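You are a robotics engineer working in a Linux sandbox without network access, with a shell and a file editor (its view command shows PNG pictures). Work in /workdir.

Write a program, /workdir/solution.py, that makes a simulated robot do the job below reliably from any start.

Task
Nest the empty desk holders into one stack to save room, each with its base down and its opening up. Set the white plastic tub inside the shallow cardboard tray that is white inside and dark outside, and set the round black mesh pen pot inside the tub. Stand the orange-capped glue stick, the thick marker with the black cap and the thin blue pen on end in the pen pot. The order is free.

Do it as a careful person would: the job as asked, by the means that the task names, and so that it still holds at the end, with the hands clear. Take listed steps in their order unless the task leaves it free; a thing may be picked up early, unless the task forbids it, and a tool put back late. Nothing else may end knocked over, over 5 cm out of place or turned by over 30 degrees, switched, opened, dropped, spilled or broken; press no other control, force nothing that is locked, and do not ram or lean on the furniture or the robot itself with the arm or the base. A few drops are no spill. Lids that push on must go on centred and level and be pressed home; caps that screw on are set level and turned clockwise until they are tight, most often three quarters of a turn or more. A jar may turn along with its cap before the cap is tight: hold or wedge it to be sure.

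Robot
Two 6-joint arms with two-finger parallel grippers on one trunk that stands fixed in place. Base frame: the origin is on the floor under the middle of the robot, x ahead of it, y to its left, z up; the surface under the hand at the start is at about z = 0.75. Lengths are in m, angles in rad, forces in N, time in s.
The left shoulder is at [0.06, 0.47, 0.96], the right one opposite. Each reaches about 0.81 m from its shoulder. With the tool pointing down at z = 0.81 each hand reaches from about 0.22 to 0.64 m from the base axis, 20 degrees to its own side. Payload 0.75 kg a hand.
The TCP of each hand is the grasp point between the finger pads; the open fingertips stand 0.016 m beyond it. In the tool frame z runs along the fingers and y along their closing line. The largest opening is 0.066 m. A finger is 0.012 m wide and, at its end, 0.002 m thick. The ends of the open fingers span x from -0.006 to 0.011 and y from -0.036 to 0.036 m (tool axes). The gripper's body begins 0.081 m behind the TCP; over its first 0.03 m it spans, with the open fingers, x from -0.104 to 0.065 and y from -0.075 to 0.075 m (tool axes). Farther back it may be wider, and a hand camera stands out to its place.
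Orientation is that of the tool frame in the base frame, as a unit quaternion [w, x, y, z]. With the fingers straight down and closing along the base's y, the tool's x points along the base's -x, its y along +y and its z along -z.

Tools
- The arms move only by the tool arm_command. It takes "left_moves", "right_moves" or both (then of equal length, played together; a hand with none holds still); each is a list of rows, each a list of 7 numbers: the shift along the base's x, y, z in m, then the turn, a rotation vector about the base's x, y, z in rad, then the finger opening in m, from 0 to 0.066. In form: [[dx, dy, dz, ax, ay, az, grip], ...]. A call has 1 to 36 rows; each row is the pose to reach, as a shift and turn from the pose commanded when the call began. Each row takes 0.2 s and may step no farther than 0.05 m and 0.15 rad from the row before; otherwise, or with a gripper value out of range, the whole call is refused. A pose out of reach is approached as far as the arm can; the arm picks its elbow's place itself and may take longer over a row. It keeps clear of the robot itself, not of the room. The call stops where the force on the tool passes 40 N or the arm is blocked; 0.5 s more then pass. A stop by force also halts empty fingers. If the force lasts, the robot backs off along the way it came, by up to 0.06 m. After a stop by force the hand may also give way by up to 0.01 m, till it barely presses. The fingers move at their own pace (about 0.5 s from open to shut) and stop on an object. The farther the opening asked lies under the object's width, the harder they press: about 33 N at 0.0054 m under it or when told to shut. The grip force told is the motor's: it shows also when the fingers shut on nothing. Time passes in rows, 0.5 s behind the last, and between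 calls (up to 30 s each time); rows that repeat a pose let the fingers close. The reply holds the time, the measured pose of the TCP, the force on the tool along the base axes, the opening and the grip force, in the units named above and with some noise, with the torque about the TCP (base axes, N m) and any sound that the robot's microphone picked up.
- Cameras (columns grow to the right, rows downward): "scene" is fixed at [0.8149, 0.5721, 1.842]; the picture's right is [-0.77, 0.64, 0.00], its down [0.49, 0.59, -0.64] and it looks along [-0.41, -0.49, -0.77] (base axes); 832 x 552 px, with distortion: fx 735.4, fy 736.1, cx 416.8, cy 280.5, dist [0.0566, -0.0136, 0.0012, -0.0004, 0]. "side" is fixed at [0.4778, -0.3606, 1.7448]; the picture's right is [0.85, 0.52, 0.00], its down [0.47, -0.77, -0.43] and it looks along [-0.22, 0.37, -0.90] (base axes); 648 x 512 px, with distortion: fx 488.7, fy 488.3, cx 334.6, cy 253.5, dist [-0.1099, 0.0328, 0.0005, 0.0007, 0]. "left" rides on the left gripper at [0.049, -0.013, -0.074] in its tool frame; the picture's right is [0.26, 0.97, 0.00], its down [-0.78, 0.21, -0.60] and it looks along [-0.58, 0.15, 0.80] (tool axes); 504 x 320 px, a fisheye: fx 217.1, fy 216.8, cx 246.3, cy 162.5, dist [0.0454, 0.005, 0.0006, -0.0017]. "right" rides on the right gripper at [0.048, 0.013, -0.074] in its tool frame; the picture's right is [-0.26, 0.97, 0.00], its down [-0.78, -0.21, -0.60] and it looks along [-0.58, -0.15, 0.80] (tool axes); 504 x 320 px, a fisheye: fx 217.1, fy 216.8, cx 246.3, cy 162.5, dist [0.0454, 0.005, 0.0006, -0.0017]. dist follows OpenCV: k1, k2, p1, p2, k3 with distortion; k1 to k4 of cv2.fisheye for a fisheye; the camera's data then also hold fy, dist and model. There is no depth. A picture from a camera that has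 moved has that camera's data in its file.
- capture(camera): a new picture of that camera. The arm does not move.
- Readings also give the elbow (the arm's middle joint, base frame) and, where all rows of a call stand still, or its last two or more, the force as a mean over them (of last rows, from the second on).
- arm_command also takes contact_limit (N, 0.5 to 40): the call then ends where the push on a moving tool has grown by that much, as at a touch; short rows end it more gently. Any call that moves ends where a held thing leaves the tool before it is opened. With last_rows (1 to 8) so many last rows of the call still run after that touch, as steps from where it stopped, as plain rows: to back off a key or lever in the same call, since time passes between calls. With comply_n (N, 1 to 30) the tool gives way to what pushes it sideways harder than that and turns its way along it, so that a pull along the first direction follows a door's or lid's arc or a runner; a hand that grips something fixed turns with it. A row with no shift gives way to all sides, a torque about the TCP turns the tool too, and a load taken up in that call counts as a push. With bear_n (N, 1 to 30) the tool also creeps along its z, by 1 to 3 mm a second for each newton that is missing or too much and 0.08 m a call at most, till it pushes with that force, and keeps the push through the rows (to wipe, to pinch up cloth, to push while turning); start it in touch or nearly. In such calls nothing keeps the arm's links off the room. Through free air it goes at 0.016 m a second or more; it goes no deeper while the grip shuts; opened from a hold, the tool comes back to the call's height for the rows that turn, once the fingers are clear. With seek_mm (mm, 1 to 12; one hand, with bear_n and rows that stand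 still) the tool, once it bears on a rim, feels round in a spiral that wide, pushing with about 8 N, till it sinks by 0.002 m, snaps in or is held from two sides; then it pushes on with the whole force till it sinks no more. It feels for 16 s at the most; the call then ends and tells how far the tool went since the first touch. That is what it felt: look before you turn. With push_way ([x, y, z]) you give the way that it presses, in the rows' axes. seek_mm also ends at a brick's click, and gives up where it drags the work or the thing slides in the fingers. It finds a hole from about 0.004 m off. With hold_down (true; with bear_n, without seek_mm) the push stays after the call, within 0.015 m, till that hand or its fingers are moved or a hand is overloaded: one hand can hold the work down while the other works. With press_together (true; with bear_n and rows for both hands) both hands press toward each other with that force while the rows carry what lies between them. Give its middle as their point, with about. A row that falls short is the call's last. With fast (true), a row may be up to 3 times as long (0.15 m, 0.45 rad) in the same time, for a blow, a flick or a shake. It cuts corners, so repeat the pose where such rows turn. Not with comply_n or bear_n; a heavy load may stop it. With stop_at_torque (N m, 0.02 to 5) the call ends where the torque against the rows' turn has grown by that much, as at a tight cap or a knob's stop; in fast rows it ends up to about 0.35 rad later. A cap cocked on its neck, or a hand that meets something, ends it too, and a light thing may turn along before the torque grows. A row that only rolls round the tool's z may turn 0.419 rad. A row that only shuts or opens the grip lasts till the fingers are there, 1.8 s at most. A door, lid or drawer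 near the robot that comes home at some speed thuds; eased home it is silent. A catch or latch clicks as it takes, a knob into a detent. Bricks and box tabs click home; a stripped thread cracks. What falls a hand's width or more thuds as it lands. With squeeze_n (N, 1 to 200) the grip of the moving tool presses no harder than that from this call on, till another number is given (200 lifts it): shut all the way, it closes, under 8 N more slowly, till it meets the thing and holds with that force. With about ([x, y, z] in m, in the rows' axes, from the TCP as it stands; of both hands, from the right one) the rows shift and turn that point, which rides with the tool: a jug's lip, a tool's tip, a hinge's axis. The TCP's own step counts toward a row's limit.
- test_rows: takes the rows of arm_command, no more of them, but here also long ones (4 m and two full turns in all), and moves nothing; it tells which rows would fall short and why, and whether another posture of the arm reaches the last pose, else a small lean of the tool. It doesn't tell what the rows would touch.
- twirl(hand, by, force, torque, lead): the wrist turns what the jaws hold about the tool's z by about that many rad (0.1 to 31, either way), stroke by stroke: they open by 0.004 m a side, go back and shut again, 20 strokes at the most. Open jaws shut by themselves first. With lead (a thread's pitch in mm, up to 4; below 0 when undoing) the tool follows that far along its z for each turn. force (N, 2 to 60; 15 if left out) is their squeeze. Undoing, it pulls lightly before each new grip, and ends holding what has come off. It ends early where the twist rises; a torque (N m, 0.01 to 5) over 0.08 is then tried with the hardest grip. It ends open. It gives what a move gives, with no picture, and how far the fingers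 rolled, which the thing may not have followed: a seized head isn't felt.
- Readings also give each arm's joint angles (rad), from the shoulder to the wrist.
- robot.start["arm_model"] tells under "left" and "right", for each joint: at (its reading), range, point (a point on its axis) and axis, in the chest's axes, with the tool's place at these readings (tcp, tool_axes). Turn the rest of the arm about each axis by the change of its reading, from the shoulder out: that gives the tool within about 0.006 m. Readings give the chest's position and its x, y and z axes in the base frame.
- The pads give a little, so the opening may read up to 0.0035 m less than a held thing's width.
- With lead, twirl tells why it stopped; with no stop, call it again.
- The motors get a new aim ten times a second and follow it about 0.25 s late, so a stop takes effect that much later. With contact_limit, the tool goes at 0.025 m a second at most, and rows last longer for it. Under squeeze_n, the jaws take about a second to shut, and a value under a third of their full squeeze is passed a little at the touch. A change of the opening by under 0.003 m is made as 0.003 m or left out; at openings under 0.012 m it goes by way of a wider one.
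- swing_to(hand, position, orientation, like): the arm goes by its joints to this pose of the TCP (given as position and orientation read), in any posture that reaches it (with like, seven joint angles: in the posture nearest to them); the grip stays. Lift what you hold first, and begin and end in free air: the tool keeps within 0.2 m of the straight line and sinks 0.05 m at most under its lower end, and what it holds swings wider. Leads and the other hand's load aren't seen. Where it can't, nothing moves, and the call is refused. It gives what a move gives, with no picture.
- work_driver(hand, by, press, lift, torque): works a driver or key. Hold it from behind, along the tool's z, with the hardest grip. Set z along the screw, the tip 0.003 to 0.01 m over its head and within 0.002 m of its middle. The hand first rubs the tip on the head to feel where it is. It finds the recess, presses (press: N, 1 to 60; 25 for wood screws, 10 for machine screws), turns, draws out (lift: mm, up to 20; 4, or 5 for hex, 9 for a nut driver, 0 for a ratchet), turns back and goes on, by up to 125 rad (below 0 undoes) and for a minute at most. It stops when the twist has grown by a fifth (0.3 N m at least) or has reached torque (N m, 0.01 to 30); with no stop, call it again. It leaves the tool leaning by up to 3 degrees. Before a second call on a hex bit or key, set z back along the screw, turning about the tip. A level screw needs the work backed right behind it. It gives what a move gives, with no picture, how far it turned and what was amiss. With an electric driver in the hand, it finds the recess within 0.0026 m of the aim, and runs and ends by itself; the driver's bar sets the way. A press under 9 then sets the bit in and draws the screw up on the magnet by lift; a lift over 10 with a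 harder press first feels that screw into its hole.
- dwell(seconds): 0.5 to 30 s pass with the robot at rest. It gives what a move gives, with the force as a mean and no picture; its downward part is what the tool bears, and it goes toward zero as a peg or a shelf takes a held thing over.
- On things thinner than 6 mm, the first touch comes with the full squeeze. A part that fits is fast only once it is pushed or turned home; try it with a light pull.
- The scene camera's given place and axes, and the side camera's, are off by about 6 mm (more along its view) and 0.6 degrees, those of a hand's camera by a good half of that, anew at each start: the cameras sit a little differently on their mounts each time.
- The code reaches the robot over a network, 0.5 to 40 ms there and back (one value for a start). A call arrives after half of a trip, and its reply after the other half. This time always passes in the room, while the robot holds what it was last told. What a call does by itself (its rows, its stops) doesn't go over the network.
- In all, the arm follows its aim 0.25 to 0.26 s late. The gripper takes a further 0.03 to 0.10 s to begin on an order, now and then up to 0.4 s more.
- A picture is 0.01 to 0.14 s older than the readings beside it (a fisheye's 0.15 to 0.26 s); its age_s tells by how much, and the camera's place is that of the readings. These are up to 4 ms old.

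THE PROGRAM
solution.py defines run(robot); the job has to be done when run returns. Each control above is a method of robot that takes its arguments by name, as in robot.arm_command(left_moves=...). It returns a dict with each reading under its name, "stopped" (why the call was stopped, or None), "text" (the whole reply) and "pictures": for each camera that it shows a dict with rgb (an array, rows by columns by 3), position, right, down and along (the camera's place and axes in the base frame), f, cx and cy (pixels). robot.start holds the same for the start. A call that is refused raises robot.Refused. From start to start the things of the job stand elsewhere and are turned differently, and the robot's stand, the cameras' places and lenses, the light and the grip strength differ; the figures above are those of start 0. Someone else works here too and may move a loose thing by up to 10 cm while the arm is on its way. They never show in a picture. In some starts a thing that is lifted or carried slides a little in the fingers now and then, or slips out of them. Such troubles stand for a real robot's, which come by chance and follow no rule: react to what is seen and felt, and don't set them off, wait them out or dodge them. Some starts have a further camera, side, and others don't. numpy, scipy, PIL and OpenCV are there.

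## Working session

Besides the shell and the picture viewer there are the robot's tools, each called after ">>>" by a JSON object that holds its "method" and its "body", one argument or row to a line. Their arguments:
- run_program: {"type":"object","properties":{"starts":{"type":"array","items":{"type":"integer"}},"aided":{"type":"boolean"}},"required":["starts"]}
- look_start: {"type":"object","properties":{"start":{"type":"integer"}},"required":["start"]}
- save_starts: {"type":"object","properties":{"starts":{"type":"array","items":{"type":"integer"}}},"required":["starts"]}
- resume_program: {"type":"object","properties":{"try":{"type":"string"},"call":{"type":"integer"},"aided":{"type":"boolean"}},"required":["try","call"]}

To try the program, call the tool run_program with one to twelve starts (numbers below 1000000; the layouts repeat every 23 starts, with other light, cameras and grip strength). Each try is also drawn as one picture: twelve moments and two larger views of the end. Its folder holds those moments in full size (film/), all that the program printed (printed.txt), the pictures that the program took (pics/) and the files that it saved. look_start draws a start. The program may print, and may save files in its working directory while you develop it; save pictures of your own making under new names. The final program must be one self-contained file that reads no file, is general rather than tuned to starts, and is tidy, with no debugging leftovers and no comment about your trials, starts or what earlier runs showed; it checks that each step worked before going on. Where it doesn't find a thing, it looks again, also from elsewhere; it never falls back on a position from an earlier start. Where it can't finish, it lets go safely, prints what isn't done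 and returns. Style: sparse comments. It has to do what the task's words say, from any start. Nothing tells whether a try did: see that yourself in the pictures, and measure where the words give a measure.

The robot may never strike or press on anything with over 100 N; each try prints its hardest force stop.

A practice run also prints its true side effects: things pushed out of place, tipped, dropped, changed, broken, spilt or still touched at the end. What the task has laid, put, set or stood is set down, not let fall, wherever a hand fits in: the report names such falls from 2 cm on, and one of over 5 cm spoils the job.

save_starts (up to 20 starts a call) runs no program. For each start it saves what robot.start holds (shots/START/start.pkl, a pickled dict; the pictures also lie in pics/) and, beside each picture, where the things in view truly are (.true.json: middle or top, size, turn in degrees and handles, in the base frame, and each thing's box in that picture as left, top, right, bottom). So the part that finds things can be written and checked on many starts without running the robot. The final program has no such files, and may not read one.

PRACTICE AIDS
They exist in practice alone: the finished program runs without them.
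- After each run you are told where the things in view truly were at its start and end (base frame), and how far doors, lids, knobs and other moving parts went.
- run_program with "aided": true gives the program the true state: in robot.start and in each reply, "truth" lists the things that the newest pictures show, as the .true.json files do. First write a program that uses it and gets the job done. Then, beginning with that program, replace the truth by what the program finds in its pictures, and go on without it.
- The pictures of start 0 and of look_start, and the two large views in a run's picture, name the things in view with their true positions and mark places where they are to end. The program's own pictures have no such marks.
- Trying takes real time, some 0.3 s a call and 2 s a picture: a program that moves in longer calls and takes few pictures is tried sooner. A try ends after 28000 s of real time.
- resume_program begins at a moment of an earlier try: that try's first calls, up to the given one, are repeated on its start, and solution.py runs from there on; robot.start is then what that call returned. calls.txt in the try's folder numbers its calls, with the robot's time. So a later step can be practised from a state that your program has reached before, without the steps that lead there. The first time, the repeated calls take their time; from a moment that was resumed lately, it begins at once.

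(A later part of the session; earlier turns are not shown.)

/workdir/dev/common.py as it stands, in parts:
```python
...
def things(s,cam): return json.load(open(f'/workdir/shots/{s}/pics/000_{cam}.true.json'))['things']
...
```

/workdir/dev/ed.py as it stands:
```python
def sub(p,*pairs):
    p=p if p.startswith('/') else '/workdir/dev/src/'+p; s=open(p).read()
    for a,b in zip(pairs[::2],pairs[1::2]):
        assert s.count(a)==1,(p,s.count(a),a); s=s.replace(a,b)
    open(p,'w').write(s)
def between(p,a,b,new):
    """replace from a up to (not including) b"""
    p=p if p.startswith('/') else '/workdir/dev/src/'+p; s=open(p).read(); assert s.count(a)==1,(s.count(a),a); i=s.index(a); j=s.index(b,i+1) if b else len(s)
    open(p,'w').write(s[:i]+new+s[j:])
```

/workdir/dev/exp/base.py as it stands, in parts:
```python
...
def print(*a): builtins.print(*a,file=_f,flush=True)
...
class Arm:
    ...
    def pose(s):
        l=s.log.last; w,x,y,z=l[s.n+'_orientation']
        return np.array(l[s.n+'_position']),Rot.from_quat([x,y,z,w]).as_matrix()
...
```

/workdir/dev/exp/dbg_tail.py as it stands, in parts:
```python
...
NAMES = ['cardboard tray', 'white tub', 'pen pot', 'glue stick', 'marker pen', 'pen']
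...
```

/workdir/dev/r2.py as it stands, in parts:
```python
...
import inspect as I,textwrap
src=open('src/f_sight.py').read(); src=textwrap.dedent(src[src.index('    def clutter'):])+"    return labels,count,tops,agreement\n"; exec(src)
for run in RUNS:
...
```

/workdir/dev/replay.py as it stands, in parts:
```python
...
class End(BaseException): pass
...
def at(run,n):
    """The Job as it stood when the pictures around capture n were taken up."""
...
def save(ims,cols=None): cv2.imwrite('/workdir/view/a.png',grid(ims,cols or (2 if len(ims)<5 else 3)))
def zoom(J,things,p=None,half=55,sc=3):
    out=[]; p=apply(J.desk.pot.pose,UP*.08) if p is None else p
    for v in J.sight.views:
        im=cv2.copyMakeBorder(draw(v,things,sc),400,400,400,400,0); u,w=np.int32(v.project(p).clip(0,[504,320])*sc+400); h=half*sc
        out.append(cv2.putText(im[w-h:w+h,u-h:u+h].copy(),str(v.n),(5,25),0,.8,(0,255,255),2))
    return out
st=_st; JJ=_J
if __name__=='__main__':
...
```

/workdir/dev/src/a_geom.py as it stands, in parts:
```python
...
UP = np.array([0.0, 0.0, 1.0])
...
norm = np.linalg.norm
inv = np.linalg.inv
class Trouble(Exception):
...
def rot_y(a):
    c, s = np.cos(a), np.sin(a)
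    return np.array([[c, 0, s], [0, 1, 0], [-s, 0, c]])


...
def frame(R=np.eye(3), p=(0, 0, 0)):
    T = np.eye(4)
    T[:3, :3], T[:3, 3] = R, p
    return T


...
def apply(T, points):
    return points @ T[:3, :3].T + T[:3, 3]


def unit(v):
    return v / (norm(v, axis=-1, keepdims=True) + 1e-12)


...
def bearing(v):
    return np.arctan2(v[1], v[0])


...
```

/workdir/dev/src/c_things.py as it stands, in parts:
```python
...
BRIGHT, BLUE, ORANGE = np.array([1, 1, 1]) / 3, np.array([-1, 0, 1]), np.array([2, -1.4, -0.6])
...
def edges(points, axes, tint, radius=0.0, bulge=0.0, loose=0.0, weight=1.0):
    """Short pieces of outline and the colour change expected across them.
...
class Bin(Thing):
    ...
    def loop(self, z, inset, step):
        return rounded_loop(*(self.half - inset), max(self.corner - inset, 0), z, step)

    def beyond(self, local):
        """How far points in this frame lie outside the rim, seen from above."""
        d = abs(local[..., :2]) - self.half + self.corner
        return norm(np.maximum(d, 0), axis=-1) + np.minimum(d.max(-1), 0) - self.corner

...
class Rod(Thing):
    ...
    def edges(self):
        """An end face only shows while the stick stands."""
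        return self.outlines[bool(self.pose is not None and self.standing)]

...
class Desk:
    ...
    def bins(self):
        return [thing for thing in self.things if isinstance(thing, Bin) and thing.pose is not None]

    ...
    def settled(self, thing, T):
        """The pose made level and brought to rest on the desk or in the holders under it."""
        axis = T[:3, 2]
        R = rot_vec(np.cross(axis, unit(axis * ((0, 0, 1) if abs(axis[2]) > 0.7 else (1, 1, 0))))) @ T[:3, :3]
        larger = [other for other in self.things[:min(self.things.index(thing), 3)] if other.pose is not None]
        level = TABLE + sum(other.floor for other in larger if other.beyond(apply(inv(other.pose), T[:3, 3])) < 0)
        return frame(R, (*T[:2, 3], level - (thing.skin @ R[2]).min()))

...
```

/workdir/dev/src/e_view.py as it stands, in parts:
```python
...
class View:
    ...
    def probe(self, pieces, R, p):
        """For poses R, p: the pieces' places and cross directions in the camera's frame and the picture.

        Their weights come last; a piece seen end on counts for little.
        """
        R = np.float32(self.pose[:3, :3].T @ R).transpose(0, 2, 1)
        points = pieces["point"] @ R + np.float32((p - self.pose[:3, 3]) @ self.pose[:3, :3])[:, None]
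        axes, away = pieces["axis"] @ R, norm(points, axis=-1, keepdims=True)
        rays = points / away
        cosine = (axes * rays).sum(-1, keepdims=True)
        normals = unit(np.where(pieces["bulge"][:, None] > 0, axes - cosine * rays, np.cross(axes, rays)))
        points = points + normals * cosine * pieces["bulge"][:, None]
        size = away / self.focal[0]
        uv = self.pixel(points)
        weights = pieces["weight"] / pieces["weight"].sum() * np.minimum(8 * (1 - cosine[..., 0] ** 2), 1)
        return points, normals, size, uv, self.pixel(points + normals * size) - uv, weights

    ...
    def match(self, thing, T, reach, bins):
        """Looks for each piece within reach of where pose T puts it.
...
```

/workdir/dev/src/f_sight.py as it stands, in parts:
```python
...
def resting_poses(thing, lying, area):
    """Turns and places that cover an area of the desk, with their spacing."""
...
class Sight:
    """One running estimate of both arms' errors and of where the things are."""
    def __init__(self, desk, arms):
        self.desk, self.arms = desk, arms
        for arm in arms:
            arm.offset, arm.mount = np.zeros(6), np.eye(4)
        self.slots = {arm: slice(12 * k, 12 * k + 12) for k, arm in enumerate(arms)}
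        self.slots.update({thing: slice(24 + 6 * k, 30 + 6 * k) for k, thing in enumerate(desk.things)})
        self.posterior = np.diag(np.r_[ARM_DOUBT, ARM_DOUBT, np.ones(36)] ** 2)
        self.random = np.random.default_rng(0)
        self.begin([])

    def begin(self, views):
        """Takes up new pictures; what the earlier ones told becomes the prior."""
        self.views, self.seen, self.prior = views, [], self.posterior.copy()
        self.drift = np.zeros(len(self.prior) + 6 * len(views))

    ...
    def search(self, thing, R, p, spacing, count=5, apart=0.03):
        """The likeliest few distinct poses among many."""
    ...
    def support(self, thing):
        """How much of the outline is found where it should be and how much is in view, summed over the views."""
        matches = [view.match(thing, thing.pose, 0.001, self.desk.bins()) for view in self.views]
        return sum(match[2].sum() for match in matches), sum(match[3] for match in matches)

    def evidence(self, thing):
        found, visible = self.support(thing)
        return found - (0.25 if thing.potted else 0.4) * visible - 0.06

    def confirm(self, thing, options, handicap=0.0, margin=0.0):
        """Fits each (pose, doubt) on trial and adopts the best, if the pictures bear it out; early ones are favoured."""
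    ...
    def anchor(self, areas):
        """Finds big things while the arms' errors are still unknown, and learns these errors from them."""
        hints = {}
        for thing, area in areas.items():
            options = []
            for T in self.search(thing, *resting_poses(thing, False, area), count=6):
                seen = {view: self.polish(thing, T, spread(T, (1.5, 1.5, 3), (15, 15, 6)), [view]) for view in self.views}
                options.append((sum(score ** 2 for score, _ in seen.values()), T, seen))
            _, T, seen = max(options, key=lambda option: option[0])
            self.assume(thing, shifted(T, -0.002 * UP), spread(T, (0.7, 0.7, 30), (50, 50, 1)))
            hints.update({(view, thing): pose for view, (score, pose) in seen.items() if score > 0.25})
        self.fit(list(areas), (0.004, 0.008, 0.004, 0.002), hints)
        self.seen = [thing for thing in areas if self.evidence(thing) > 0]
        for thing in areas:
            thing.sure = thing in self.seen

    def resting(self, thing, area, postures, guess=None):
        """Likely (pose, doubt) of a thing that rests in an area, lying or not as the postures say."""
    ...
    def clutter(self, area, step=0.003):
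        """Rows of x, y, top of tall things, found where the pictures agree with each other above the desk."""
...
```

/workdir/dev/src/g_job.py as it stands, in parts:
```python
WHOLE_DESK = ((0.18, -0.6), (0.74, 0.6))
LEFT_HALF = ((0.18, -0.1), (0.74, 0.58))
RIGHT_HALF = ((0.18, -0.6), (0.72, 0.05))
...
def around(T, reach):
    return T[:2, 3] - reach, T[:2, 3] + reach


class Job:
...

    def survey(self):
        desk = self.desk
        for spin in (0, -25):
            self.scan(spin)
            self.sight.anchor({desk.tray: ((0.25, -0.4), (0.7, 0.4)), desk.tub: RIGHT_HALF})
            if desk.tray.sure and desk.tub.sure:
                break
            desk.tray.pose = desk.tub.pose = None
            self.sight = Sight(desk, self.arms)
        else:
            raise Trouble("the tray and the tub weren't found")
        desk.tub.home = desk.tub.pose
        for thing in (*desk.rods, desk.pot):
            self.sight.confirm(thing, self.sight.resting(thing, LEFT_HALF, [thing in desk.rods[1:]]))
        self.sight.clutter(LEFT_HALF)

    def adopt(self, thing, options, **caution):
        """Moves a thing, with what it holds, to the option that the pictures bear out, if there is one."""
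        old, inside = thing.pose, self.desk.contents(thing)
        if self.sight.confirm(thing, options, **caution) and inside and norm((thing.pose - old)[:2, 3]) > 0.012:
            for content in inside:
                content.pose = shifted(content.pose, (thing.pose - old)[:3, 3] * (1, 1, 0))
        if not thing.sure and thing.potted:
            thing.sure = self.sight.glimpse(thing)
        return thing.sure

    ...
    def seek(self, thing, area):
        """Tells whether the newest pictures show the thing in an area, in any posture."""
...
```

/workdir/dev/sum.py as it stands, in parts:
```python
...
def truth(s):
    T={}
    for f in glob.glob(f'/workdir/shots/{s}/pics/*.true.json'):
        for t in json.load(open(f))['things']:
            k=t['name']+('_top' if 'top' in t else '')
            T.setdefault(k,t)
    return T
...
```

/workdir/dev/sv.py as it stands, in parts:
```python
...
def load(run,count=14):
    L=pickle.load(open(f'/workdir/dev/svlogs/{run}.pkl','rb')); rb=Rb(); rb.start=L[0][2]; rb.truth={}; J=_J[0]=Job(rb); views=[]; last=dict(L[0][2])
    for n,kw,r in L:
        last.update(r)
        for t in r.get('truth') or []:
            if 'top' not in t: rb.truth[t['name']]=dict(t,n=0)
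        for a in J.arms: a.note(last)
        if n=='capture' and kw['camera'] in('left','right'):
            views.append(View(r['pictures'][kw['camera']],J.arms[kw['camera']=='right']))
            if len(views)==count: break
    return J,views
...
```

```bash
cd /workdir/dev; cp -r src src_v5; cat ed.py; python3 - <<'E'
from ed import *
sub('f_sight.py','''            options = []
            for T in self.search(thing, *resting_poses(thing, False, area), count=6):
''','''            options, (R, p, spacing) = [], resting_poses(thing, False, area)
            for other in self.desk.bins():
                beside = other.beyond(apply(inv(other.pose), p)) > 0
                R, p = R[beside], p[beside]
            for T in self.search(thing, R, p, spacing, count=8, apart=0.04):
''','''        self.seen = [thing for thing in areas if self.evidence(thing) > 0]
        for thing in areas:
            thing.sure = thing in self.seen
''','''        self.seen = list(areas)
''')
between('g_job.py','    def survey(self):','    def adopt(','''    def survey(self):
        desk = self.desk
        for spin, right, left in ((0, RIGHT_HALF, LEFT_HALF), (-25, RIGHT_HALF, LEFT_HALF), (20, WHOLE_DESK, WHOLE_DESK)):
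            self.scan(spin)
            self.sight.anchor({desk.tray: ((0.25, -0.4), (0.7, 0.4)), desk.tub: right})
            for thing in (*desk.rods, desk.pot):
                self.sight.confirm(thing, self.sight.resting(thing, left, [thing in desk.rods[1:]]))
            if min(self.sight.evidence(desk.tray), self.sight.evidence(desk.tub)) > 0:
                desk.tray.sure, desk.tub.sure, desk.tub.home = True, True, desk.tub.pose
                return self.sight.clutter(LEFT_HALF)
            self.sight = Sight(desk, self.arms)
        raise Trouble("the tray and the tub weren't found")

''')
sub('f_sight.py','''            arm.offset, arm.mount = np.zeros(6), np.eye(4)
''','''            arm.offset, arm.mount = np.zeros(6), np.eye(4)
        for thing in desk.things:
            thing.pose, thing.sure = None, False
''')
E
grep -n "def adopt" -B16 src/g_job.py | head -30
cat > svt.py <<'E'
"""svt.py PART : survey regression on logged pictures."""
import sys; sys.path.insert(0,'/workdir/dev')
from sv import *
for p in sorted(glob.glob('/workdir/dev/svlogs/'+(sys.argv[2] if len(sys.argv)>2 else '')+'*'))[int(sys.argv[1])::2]:
    run_=os.path.basename(p)[:-4]
    J,views=load(run_); cnt=[]
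    def scan(spin=0):
        if cnt: raise End()
        cnt.append(1); J.sight.begin(views)
    J.scan=scan; J.sight.clutter=lambda a:None; D=J.desk; out=[]
    try: J.survey()
    except End: print(run_,'RESCAN'); continue
    tp=J.robot.truth['pen pot']; e0=apply(D.pot.pose,UP*.049)-tp['centre'] if D.pot.pose is not None else 0
    for th in D.things:
        t=J.robot.truth[NAMES[D.things.index(th)]]
        if th.pose is None: out.append(f'{th.name} NONE'); continue
        f,v=J.sight.support(th); e=JM(th,th.pose)-t['centre']-e0*(th is not D.pot)
        out.append(f"{th.name.split()[-1][:3]} {f:.1f}/{v:.1f} e{norm(e)*1e3:.0f}"+('' if th not in D.rods[1:] else f" y{(np.degrees(bearing(th.pose[:3,2]))-t['yaw']+90)%360-90:.0f}"))
    print(run_[1:].replace('start',''),'|'.join(out),flush=True)
E
sed -i 's/^st=_st; JJ=_J/st=_st; JJ=_J; JM=_mid/' replay.py
time (python3 svt.py 0 > /tmp/o0 & python3 svt.py 1 > /tmp/o1; wait); sort /tmp/o0 /tmp/o1
```

```text
def sub(p,*pairs):
    p=p if p.startswith('/') else '/workdir/dev/src/'+p; s=open(p).read()
    for a,b in zip(pairs[::2],pairs[1::2]):
        assert s.count(a)==1,(p,s.count(a),a); s=s.replace(a,b)
    open(p,'w').write(s)
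def between(p,a,b,new):
    """replace from a up to (not including) b"""
    p=p if p.startswith('/') else '/workdir/dev/src/'+p; s=open(p).read(); assert s.count(a)==1,(s.count(a),a); i=s.index(a); j=s.index(b,i+1) if b else len(s)
    open(p,'w').write(s[:i]+new+s[j:])
102-            views.append(self.picture(arm))
103-        self.sight.begin(views)
104-
105-    def survey(self):
106-        desk = self.desk
107-        for spin, right, left in ((0, RIGHT_HALF, LEFT_HALF), (-25, RIGHT_HALF, LEFT_HALF), (20, WHOLE_DESK, WHOLE_DESK)):
108-            self.scan(spin)
109-            self.sight.anchor({desk.tray: ((0.25, -0.4), (0.7, 0.4)), desk.tub: right})
110-            for thing in (*desk.rods, desk.pot):
111-                self.sight.confirm(thing, self.sight.resting(thing, left, [thing in desk.rods[1:]]))
112-            if min(self.sight.evidence(desk.tray), self.sight.evidence(desk.tub)) > 0:
113-                desk.tray.sure, desk.tub.sure, desk.tub.home = True, True, desk.tub.pose
114-                return self.sight.clutter(LEFT_HALF)
115-            self.sight = Sight(desk, self.arms)
116-        raise Trouble("the tray and the tub weren't found")
117-
118:    def adopt(self, thing, options, **caution):
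09_70 tra 5.8/6.1 e4|tub 2.9/3.1 e7|pot 3.0/4.8 e7|sti 5.3/6.8 e2|mar 7.1/7.4 e3 y-1|pen 8.6/9.3 e2 y-1
10_71 tra 6.0/6.2 e0|tub 5.2/5.3 e2|pot 3.3/4.8 e3|sti 6.5/8.4 e1|mar 8.1/8.9 e2 y0|pen 7.3/8.2 e2 y-0
10_73 tra 5.6/5.7 e5|tub 5.6/5.8 e7|pot 3.2/5.0 e1|sti 2.5/3.8 e1|mar 6.8/7.5 e4 y-0|pen 5.3/8.4 e2 y-0
12_74 tra 3.8/4.7 e2|tub 4.7/5.3 e5|pot 2.0/3.5 e2|sti 1.9/3.2 e2|mar 7.6/7.8 e5 y-0|pen 5.5/6.2 e2 y-0
12_76 tra 4.0/4.8 e5|tub 4.4/4.7 e7|pot 3.8/6.2 e3|sti 6.9/9.1 e3|mar 5.3/6.1 e4 y-3|pen 6.6/7.5 e3 y-1
12_77 tra 4.2/5.0 e2|tub 4.1/4.5 e5|pot 3.8/5.9 e5|sti 8.5/9.1 e2|mar 6.3/7.1 e2 y0|pen 7.6/9.0 e3 y1
13_75 tra 4.0/4.9 e1|tub 5.3/6.2 e2|pot 3.6/5.3 e3|sti 6.6/9.2 e2|mar 8.0/8.7 e2 y-1|pen 6.6/7.5 e3 y0
14_81 tra 4.4/5.2 e3|tub 4.4/4.8 e4|pot 2.9/4.8 e4|sti 4.6/8.6 e2|mar 6.8/7.2 e3 y-2|pen 5.5/6.3 e3 y-0
14_83 tra 4.1/4.9 e3|tub 4.2/4.6 e4|pot 2.1/3.5 e4|sti 4.4/5.6 e3|mar 7.2/7.6 e2 y-1|pen 6.3/8.4 e3 y-1
14_84 tra 5.5/5.9 e4|tub 5.4/5.4 e6|pot 2.8/4.1 e1|sti 6.1/8.3 e3|mar 6.3/7.0 e6 y-0|pen 8.8/9.7 e4 y0
15_85 tra 5.8/6.1 e1|tub 5.7/5.8 e5|pot 3.6/6.9 e3|sti 4.9/7.0 e2|mar 9.2/9.4 e1 y0|pen 6.8/9.5 e2 y0
15_86 tra 5.5/5.6 e2|tub 4.7/4.7 e2|pot 2.9/5.0 e4|sti 4.2/6.4 e2|mar 8.4/8.7 e1 y-1|pen 5.7/6.0 e1 y-0
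15_89 tra 5.8/6.0 e2|tub 5.3/5.6 e2|pot 3.1/4.8 e1|sti 3.8/6.2 e2|mar 8.9/9.9 e1 y-0|pen 6.0/7.1 e1 y-0
15_90 tra 4.2/4.9 e6|tub 5.0/5.4 e10|pot 4.6/6.2 e8|sti 4.8/6.8 e2|mar 6.2/7.1 e4 y-2|pen 7.5/9.1 e2 y-1
15_91 tra 5.4/5.4 e4|tub 3.2/3.2 e5|pot 2.8/4.8 e10|sti 7.5/8.1 e1|mar 6.9/7.1 e2 y-0|pen 6.0/6.4 e1 y-1
16_92 tra 6.0/6.2 e4|tub 3.2/3.3 e7|pot 3.6/5.9 e5|sti 2.9/4.0 e1|mar 7.0/7.3 e5 y0|pen 5.4/6.2 e3 y1
16_94 tra 6.0/6.2 e0|tub 5.3/5.3 e2|pot 3.4/5.1 e4|sti 6.8/8.9 e2|mar 8.2/9.1 e3 y0|pen 7.2/8.1 e2 y-0
16_95 tra 5.7/6.0 e3|tub 4.0/4.0 e5|pot 4.9/6.4 e5|sti 4.9/6.7 e4|mar 9.3/9.5 e2 y-0|pen 8.3/8.9 e2 y0
16_99 tra 3.9/4.7 e5|tub 4.2/4.6 e6|pot 3.6/6.0 e3|sti 6.4/8.6 e3|mar 5.1/5.8 e4 y-3|pen 6.6/7.8 e2 y-1
17_101 tra 4.1/4.9 e3|tub 5.0/5.7 e4|pot 3.9/5.1 e3|sti 4.8/6.3 e1|mar 8.5/8.8 e2 y-1|pen 9.6/10.5 e2 y-0
17_102 tra 5.6/5.9 e2|tub 5.0/5.1 e2|pot 4.5/6.5 e2|sti 2.8/3.9 e2|mar 7.3/8.0 e2 y0|pen 8.7/10.3 e2 y-0
17_103 tra 6.2/6.4 e6|tub 4.9/5.2 e9|pot 2.5/4.1 e3|sti 2.6/3.4 e3|mar 7.4/7.6 e5 y-1|pen 5.7/7.1 e2 y-1
17_104 tra 4.3/5.2 e4|tub 4.1/4.7 e4|pot 2.6/4.6 e4|sti 4.3/8.1 e3|mar 6.5/7.1 e3 y-1|pen 4.9/6.2 e2 y-0
17_105 tra 5.7/5.8 e1|tub 5.3/5.3 e2|pot 3.5/5.1 e8|sti 2.2/3.0 e2|mar 8.7/9.1 e2 y0|pen 8.1/8.8 e2 y-0
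17_106 tra 4.2/4.9 e3|tub 4.3/4.6 e5|pot 2.3/3.6 e3|sti 4.5/5.5 e2|mar 7.3/7.6 e2 y-1|pen 6.8/8.8 e4 y-1
17_107 tra 5.5/5.8 e5|tub 5.3/5.4 e6|pot 2.9/4.1 e1|sti 5.9/8.1 e3|mar 6.0/6.7 e6 y-0|pen 8.5/9.6 e4 y0
17_108 tra 5.9/6.2 e1|tub 5.8/5.8 e4|pot 4.5/7.0 e2|sti 5.1/6.8 e2|mar 9.0/9.2 e1 y0|pen 7.7/9.5 e2 y1
17_109 tra 5.6/5.7 e3|tub 4.7/4.7 e2|pot 2.9/5.1 e3|sti 4.0/6.2 e2|mar 8.3/8.7 e2 y-1|pen 5.6/6.2 e1 y-0
17_111 tra 4.1/4.8 e2|tub 4.3/4.8 e4|pot 2.9/4.7 e6|sti 4.0/5.6 e2|mar 6.8/7.4 e5 y0|pen 5.7/5.9 e3 y0
17_112 tra 5.7/6.0 e2|tub 5.5/5.6 e2|pot 2.8/4.6 e0|sti 3.7/6.2 e2|mar 8.8/9.8 e2 y-0|pen 5.8/7.0 e2 y-0
17_113 tra 4.2/4.9 e7|tub 4.9/5.3 e10|pot 4.6/6.2 e8|sti 4.8/6.7 e2|mar 6.2/7.2 e4 y-2|pen 7.5/9.1 e2 y-1
real	7m32.470s
user	14m36.860s
sys	0m2.507s
```

```bash
cd /workdir; grep -n "TROUBLE\|===\|STOP\|seek\|find" runs/017_start113/dbg.txt | cut -c1-170 | head -50; awk '$1>=66 && $1<=135' runs/017_start113/dbg.txt | cut -c1-160 | head -90; ls runs/017_start113
```

```text
26: 32   fetch === white tub
53: 64    review ===
61: 73   fetch === pen pot
71: 82     STOP stopped in row 6 (left hand): the held thing left the tool; the commanded pose is now the measured one
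72: 83     TROUBLE slide the pen pot slipped out of the fingers
73: 83   find pen pot
81: 93    seek True pen pot @[254 261 799] lean 0 sup 2.86/4.00 err [ 4 -2  0] tilt 0 
82: 93   find pen pot @[254 261 799] lean 0 sup 2.86/4.00 err [ 4 -2  0] tilt 0 
83: 93   fetch === pen pot
95:104     STOP stopped in row 4 (left hand): the held thing left the tool; the commanded pose is now the measured one
96:105     TROUBLE go the pen pot slipped out of the fingers
97:105   find pen pot
105:114    seek True pen pot @[365 368 789] lean 90 sup 1.50/3.15 err [ 3 -6 -1] tilt 90 
106:114   find pen pot @[365 368 789] lean 90 sup 1.50/3.15 err [ 3 -6 -1] tilt 90 
107:114   fetch === pen pot
111:117    TROUBLE fetch the pen pot isn't where it was
112:117   find pen pot
119:125    seek True pen pot @[375 369 790] lean 90 sup 1.57/3.19 err [13 -5  0] tilt 90 
120:125   find pen pot @[375 369 790] lean 90 sup 1.57/3.19 err [13 -5  0] tilt 90 
121:125   fetch === pen pot
125:128    TROUBLE fetch the pen pot isn't where it was
126:128   find pen pot
133:136    seek True pen pot @[366 369 790] lean 90 sup 2.01/3.65 err [ 4 -5  0] tilt 90 
134:136   find pen pot @[366 369 790] lean 90 sup 2.01/3.65 err [ 4 -5  0] tilt 90 
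135:136   fetch === pen pot
145:146    TROUBLE fetch the fingers missed the pen pot
146:146   find pen pot
153:154    seek False pen pot @[369 368 789] lean 90 sup 0.31/3.85 err [-31  42   0] tilt 90 
173:186    seek True pen pot @[434 174 795] lean 85 sup 3.48/6.54 err [  34 -152    6] tilt 90 
174:186   find pen pot @[434 174 795] lean 85 sup 3.48/6.54 err [  34 -152    6] tilt 90 
175:186   fetch === pen pot
180:189    TROUBLE fetch the pen pot isn't where it was
181:189   find pen pot
188:197    seek False pen pot @[434 174 795] lean 85 sup 0.56/3.01 err [  34 -152    6] tilt 90 
208:229    seek True pen pot @[444 174 787] lean 85 sup 3.63/6.58 err [  44 -152   -2] tilt 90 
209:229   find pen pot @[444 174 787] lean 85 sup 3.63/6.58 err [  44 -152   -2] tilt 90 
210:229   fetch === pen pot
213:229    TROUBLE fetch the pen pot is out of reach
214:229   fetch === pen pot
217:229    TROUBLE fetch the pen pot is out of reach
218:229   fetch === pen pot
221:229    TROUBLE fetch the pen pot is out of reach
222:229   fetch === pen pot
225:229    TROUBLE fetch the pen pot is out of reach
226:229   fetch === pen pot
229:229    TROUBLE fetch the pen pot is out of reach
230:229   fetch === pen pot
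233:229    TROUBLE fetch the pen pot is out of reach
 66     go r [ 377  -98 1030] h68 t15 camlow e[ 1 -1 -2] 0.6d w66.0 
 68     go r [ 259  -23 1003] h-7 t30 camlow e[0 0 0] 0.5d w66.0 
 70     go r [ 256 -149  962] h38 t45 camlow e[-2  1 -2] 0.3d w66.0 
 72     go r [ 431 -205  962] h98 t45 camlow e[ 1 -1  0] 0.6d w66.0 
 73     track True cardboard tray @[429 -38 773] lean 0 sup 1.58/1.76 err [-1 -7  0] tilt 0 
 73     track True white tub @[393 -30 801] lean 0 sup 3.19/3.37 err [ 2 -6 -1] tilt 0 
 73   fetch === pen pot
 73    best_grasp 1.0 [266 253 840] h-42 t11 camlow 
 74    go l [266 253 900] h-42 t11 camlow e[0 2 0] 0.1d w46.0 
 75    track True pen pot @[288 283 800] lean 0 sup 0.61/0.88 err [ 4 -3  1] tilt 0 
 75    best_grasp 1.5 [262 253 841] h-41 t12 camlow 
 76    slide l [262 253 879] h-41 t12 camlow e[1 2 0] 0.0d w46.0 
 77    track True pen pot @[287 283 799] lean 0 sup 0.57/0.81 err [ 3 -3  0] tilt 0 
 77    best_grasp 1.1 [262 253 841] h-42 t12 camlow 
 78    slide l [262 253 871] h-42 t12 camlow e[ 0 -2 -1] 0.2d w46.0 
 80    advance l [262 253 841] h-42 t12 camlow e[-1 -1 -1] 0.4d w46.0 lag[0, -1] 
 82     STOP stopped in row 6 (left hand): the held thing left the tool; the commanded pose is now the measured one
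 83     TROUBLE slide the pen pot slipped out of the fingers
 83   find pen pot
 84    go r [ 300 -520 1080] h0 t0 camlow e[0 2 2] 0.7d w66.0 
 85    go l [ 298  292 1041] h94 t0 camhi e[-1 -1 -2] 0.3d w66.0 
 87    go l [ 380  376 1003] h-130 t30 camlow e[ 3  0 -1] 0.6d w66.0 
 90    go l [ 229  235 1030] h50 t15 camlow e[-2  0  2] 0.3d w66.0 
 92    go l [ 171  350 1003] h-25 t30 camlow e[2 2 2] 0.7d w66.0 
 93     track True cardboard tray @[429 -35 773] lean 0 sup 1.66/1.69 err [-1 -4  0] tilt 0 (old 84) 
 93     track True white tub @[392 -27 802] lean 0 sup 1.55/1.59 err [ 1 -3  0] tilt 0 
 93    seek True pen pot @[254 261 799] lean 0 sup 2.86/4.00 err [ 4 -2  0] tilt 0 
 93   find pen pot @[254 261 799] lean 0 sup 2.86/4.00 err [ 4 -2  0] tilt 0 
 93   fetch === pen pot
 93    best_grasp 1.0 [282 288 840] h-46 t12 camlow 
 94    go l [282 288 900] h-46 t12 camlow e[-2  0 -2] 0.2d w45.8 
 95    track True pen pot @[254 262 799] lean 0 sup 0.55/0.75 err [ 4 -1  0] tilt 0 
 95    best_grasp 1.2 [281 290 841] h-46 t12 camlow 
 96    slide l [281 290 879] h-46 t12 camlow e[ 1  0 -1] 0.2d w45.8 
 97    track True pen pot @[254 262 799] lean 0 sup 0.58/0.75 err [ 4 -1  0] tilt 0 
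 97    best_grasp 1.0 [281 290 841] h-45 t12 camlow 
 98    slide l [281 290 871] h-45 t12 camlow e[ 0 -1  0] 0.4d w45.8 
100    advance l [281 290 841] h-45 t12 camlow e[-1  0  0] 0.3d w45.8 lag[-1, 0] 
102    slide l [281 290 880] h-46 t12 camlow e[-1  1  0] 0.4d w3.4 
103    go r [ 325 -147  991] h72 t45 camlow e[-1 -2 -2] 0.7d w66.0 
104     STOP stopped in row 4 (left hand): the held thing left the tool; the commanded pose is now the measured one
105     TROUBLE go the pen pot slipped out of the fingers
105   find pen pot
106    go r [ 300 -520 1080] h0 t0 camlow e[-1  1  2] 0.1d w66.0 
107    go l [ 265  275 1041] h106 t0 camhi e[2 1 0] 0.2d w66.0 
109    go l [ 122  281 1003] h-2 t30 camlow e[ 0 -1  0] 0.4d w66.0 
111    go l [ 305  388 1003] h-107 t30 camlow e[-2 -1 -3] 0.3d w66.0 
113    go l [179 432 962] h-62 t45 camlow e[ 4 -3 38] 1.6d w66.0 
114     track True cardboard tray @[428 -34 773] lean 0 sup 1.66/1.66 err [-2 -3  0] tilt 0 (old 105) 
114     track True white tub @[391 -27 802] lean 0 sup 2.43/2.61 err [ 0 -3  0] tilt 0 
114    seek True pen pot @[365 368 789] lean 90 sup 1.50/3.15 err [ 3 -6 -1] tilt 90 
114   find pen pot @[365 368 789] lean 90 sup 1.50/3.15 err [ 3 -6 -1] tilt 90 
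114   fetch === pen pot
114    best_grasp 2.5 [419 378 817] h-113 t66 camhi 
115    go l [392 410 859] h-113 t66 camhi e[2 1 2] 1.3d w45.8 
116    track True pen pot @[363 389 790] lean 90 sup 0.54/0.85 err [ 1 15  0] tilt 90 
117    TROUBLE fetch the pen pot isn't where it was
117   find pen pot
118    go l [ 387  445 1041] h159 t0 camhi e[-1  1  2] 0.7d w66.0 
120    go l [ 300  332 1003] h53 t30 camlow e[0 0 2] 0.4d w66.0 
122    go l [ 418  560 1003] h-97 t30 camlow e[-3 -1 -4] 0.6d w66.0 
124    go l [251 551 962] h-37 t45 camlow e[ 0 -1  0] 0.3d w66.0 
125     track True cardboard tray @[427 -31 773] lean 0 sup 1.08/1.09 err [-3  0  0] tilt 0 (old 105) 
125     track True white tub @[390 -21 802] lean 0 sup 1.20/1.33 err [-1  3  0] tilt 0 
125    seek True pen pot @[375 369 790] lean 90 sup 1.57/3.19 err [13 -5  0] tilt 90 
125   find pen pot @[375 369 790] lean 90 sup 1.57/3.19 err [13 -5  0] tilt 90 
125   fetch === pen pot
125    best_grasp 3.9 [359 310 790] h35 t42 camhi 
126    go l [359 310 850] h35 t42 camhi e[2 1 0] 0.2d w45.8 
127    track False pen pot @[375 369 790] lean 90 sup 0.11/0.39 err [13 -5  0] tilt 90 
128    TROUBLE fetch the pen pot isn't where it was
128   find pen pot
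129    go l [ 418  412 1041] h136 t0 camhi e[ 0 -2 -2] 0.4d w66.0 
131    go l [ 420  530 1003] h-87 t30 camlow e[1 0 1] 0.2d w66.0 
133    go l [ 285  368 1003] h18 t30 camlow e[-3  2 -5] 0.4d w66.0 
135    go l [ 388  328 1030] h78 t15 camlow e[ 1 -2  4] 0.8d w66.0 
calls.txt
dbg.txt
film
film.png
log.pkl
pics
printed.txt
snaps.pkl
solution.py
```

```bash
cd /workdir/dev; cat > /tmp/a3.py <<'E'
import sys; sys.path.insert(0,'/workdir/dev')
from replay import *
ims=[]
for run,ns in (('017_start113',(108,119,130,148)),):
    for n in ns:
        J=at(run,n); t=J.robot.truth['pen pot']; print(n,t)
        ims+=zoom(J,[],np.array(t['centre']),55,3)
save(ims,8)
E
python3 /tmp/a3.py; grep -n "TROUBLE\|===\|STOP\|seek\|find" ../runs/013_start75/dbg.txt | cut -c1-170 | head -20
```

```text
108 {'name': 'pen pot', 'centre': [0.362, 0.374, 0.79], 'size': [0.08, 0.08, 0.098], 'yaw': -48.0, 'tilt': 90, 'foot_top_z': [0.745, 0.836], 'n': 114}
119 {'name': 'pen pot', 'centre': [0.362, 0.374, 0.79], 'size': [0.08, 0.08, 0.098], 'yaw': -48.0, 'tilt': 90, 'foot_top_z': [0.745, 0.836], 'n': 125}
130 {'name': 'pen pot', 'centre': [0.362, 0.374, 0.79], 'size': [0.08, 0.08, 0.098], 'yaw': -48.0, 'tilt': 90, 'foot_top_z': [0.745, 0.836], 'n': 136}
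148 {'name': 'pen pot', 'centre': [0.4, 0.326, 0.789], 'size': [0.08, 0.08, 0.098], 'yaw': -61.0, 'tilt': 90, 'foot_top_z': [0.742, 0.836], 'n': 154}
26: 32  fetch === white tub
51: 62  fetch === pen pot
63: 73    STOP stopped in row 16 (left hand): the held thing left the tool; the commanded pose is now the measured one
64: 74    TROUBLE go the pen pot slipped out of the fingers
65: 74  find pen pot
71: 83   seek True pen pot @[355 112 792] lean 90 sup 0.67/1.52 err [ 15  -4 -37] tilt 33 
72: 83  find pen pot @[355 112 792] lean 90 sup 0.67/1.52 err [ 15  -4 -37] tilt 33 
73: 83  fetch === pen pot
76: 83   TROUBLE fetch the pen pot is out of reach
77: 83  fetch === pen pot
80: 83   TROUBLE fetch the pen pot is out of reach
81: 83  fetch === pen pot
84: 83   TROUBLE fetch the pen pot is out of reach
85: 83  fetch === pen pot
88: 83   TROUBLE fetch the pen pot is out of reach
89: 83  fetch === pen pot
92: 83   TROUBLE fetch the pen pot is out of reach
93: 83 review ===
100: 91  fetch === pen pot
103: 91   TROUBLE fetch the pen pot is out of reach
```

View /workdir/view/a.png

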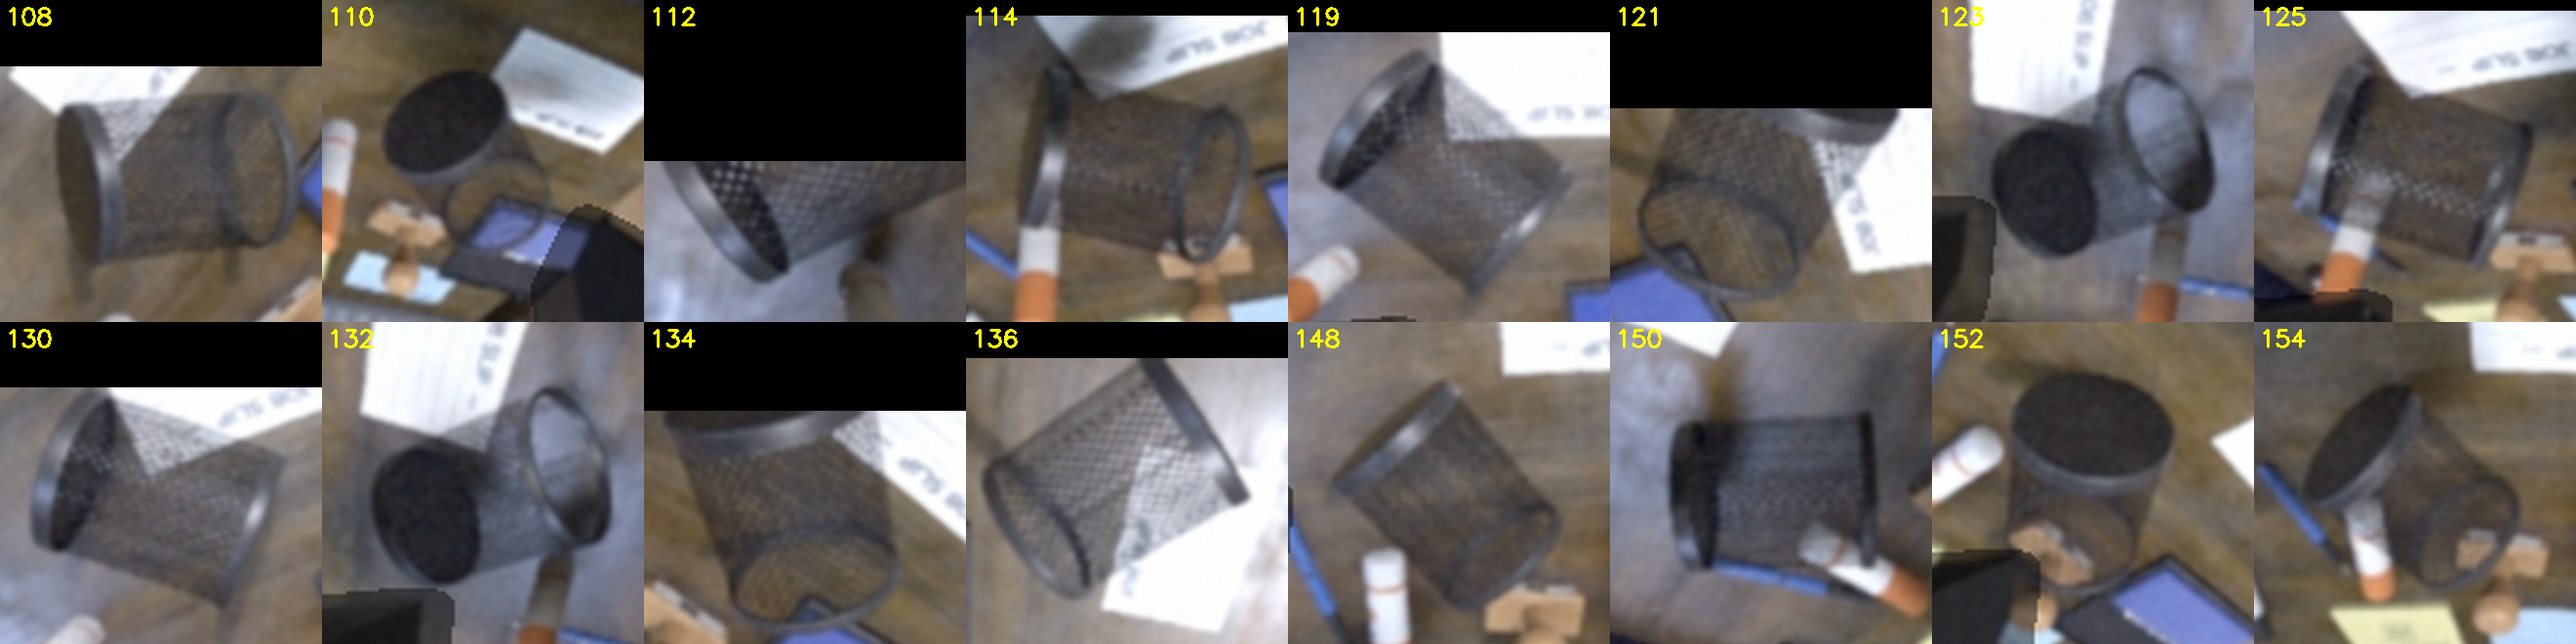

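```bash
cd /workdir/dev; python3 - <<'E'
from ed import *
sub('e_view.py','''        normals = unit(np.where(pieces["bulge"][:, None] > 0, axes - cosine * rays, np.cross(axes, rays)))
''','''        outward = np.cross(rays, axes) * np.sign(rays @ R[:, 2, :, None])
        normals = unit(np.where(pieces["bulge"][:, None] > 0, axes - cosine * rays, outward))
''')
E
cat > /tmp/a4.py <<'E'
import sys; sys.path.insert(0,'/workdir/dev')
from replay import *
def outl(pot,v):
    rim=edges(*pot.loop(0.096, 0.002, 0.007), -3 * BRIGHT, 0.002, loose=4)
    if v==0: return pot.edges
    base=edges(*pot.loop(0.002, 0.001, 0.009), -5 * BRIGHT)
    side=edges(np.linspace(.008,.088,10)[:,None]*UP,UP,-7*BRIGHT,0.039,weight=2)
    return np.concatenate([rim,base,side])
v=int(sys.argv[1]); ims=[]
for run,ns in (('017_start113',(108,119,130,148,160,192,205)),('013_start75',(80,))):
    for n in ns:
        J=at(run,n); pot=J.desk.pot; pot.edges=outl(pot,v); big=len(J.sight.views)>6
        if n>186: pot.pose=J.desk.settled(pot,frame(rot_y(np.pi/2),(.37,.37,0)))
        r=J.seek(pot,WHOLE_DESK if big else around(pot.pose,.2)); t=J.robot.truth['pen pot']
        parts=sum(vw.match(pot,pot.pose,.001,J.desk.bins())[2] for vw in J.sight.views); w=pot.edges['weight']/pot.edges['weight'].sum()
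        kinds=[round(float(parts[m].sum()/w[m].sum()),2) for m in (pot.edges['radius']==r_ for r_ in dict.fromkeys(pot.edges['radius']))]
        print(run,n,r,st(pot),'az',round(np.degrees(bearing(pot.pose[:3,2]))),t['yaw'],kinds,flush=True)
        if not big: ims+=zoom(J,[pot],np.array(t['centre']),55,3)
if v: save(ims,8)
E
(python3 /tmp/a4.py 0 > /tmp/o0 & python3 /tmp/a4.py 1 > /tmp/o1; wait); cat /tmp/o0 /tmp/o1
```

```text
017_start113 108 True pen pot @[365 368 789] lean 90 sup 1.50/3.15 err [ 3 -6 -1] tilt 90 az 40 -48.0 [1.8, 0.21]
017_start113 119 True pen pot @[375 370 790] lean 90 sup 1.59/3.19 err [13 -4  0] tilt 90 az -144 -48.0 [1.91, 0.2]
017_start113 130 True pen pot @[366 369 790] lean 90 sup 2.01/3.65 err [ 4 -5  0] tilt 90 az 41 -48.0 [2.4, 0.35]
017_start113 148 False pen pot @[369 368 789] lean 90 sup 0.31/3.85 err [-31  42   0] tilt 90 az 45 -61.0 [0.37, 0.03]
017_start113 160 True pen pot @[442 175 793] lean 85 sup 3.62/6.86 err [  42 -151    4] tilt 90 az 97 -61.0 [4.45, 0.08]
017_start113 192 True pen pot @[403 317 790] lean 90 sup 1.31/2.21 err [ 3 -9  1] tilt 90 az 31 -61.0 [1.61, 0.04]
017_start113 205 True pen pot @[444 174 787] lean 85 sup 3.63/6.58 err [  44 -152   -2] tilt 90 az 97 -61.0 [4.45, 0.1]
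013_start75 80 True pen pot @[341 118 831] lean 30 sup 2.52/3.48 err [1 2 2] tilt 33 az -90 -101.0 [2.77, 1.48]
017_start113 108 True pen pot @[367 368 789] lean 90 sup 2.47/3.17 err [ 5 -6 -1] tilt 90 az 41 -48.0 [1.69, 3.08, 2.97]
017_start113 119 True pen pot @[370 371 789] lean 90 sup 2.38/3.41 err [ 8 -3 -1] tilt 90 az -139 -48.0 [1.85, 2.17, 3.58]
017_start113 130 True pen pot @[366 369 790] lean 90 sup 2.46/3.46 err [ 4 -5  0] tilt 90 az 41 -48.0 [2.4, 1.75, 3.53]
017_start113 148 True pen pot @[404 321 790] lean 90 sup 2.77/3.81 err [ 4 -5  1] tilt 90 az 29 -61.0 [1.89, 3.25, 3.63]
017_start113 160 True pen pot @[405 321 789] lean 90 sup 5.33/7.30 err [ 5 -5  0] tilt 90 az 29 -61.0 [5.18, 4.59, 6.6]
017_start113 192 True pen pot @[405 322 790] lean 90 sup 1.64/2.05 err [ 5 -4  1] tilt 90 az 29 -61.0 [1.48, 1.85, 1.61]
017_start113 205 True pen pot @[405 321 789] lean 90 sup 4.40/5.86 err [ 5 -5  0] tilt 90 az 29 -61.0 [3.24, 4.61, 6.1]
013_start75 80 True pen pot @[340 117 833] lean 30 sup 2.59/3.47 err [0 1 4] tilt 33 az 91 -101.0 [2.38, 2.6, 2.94]
```

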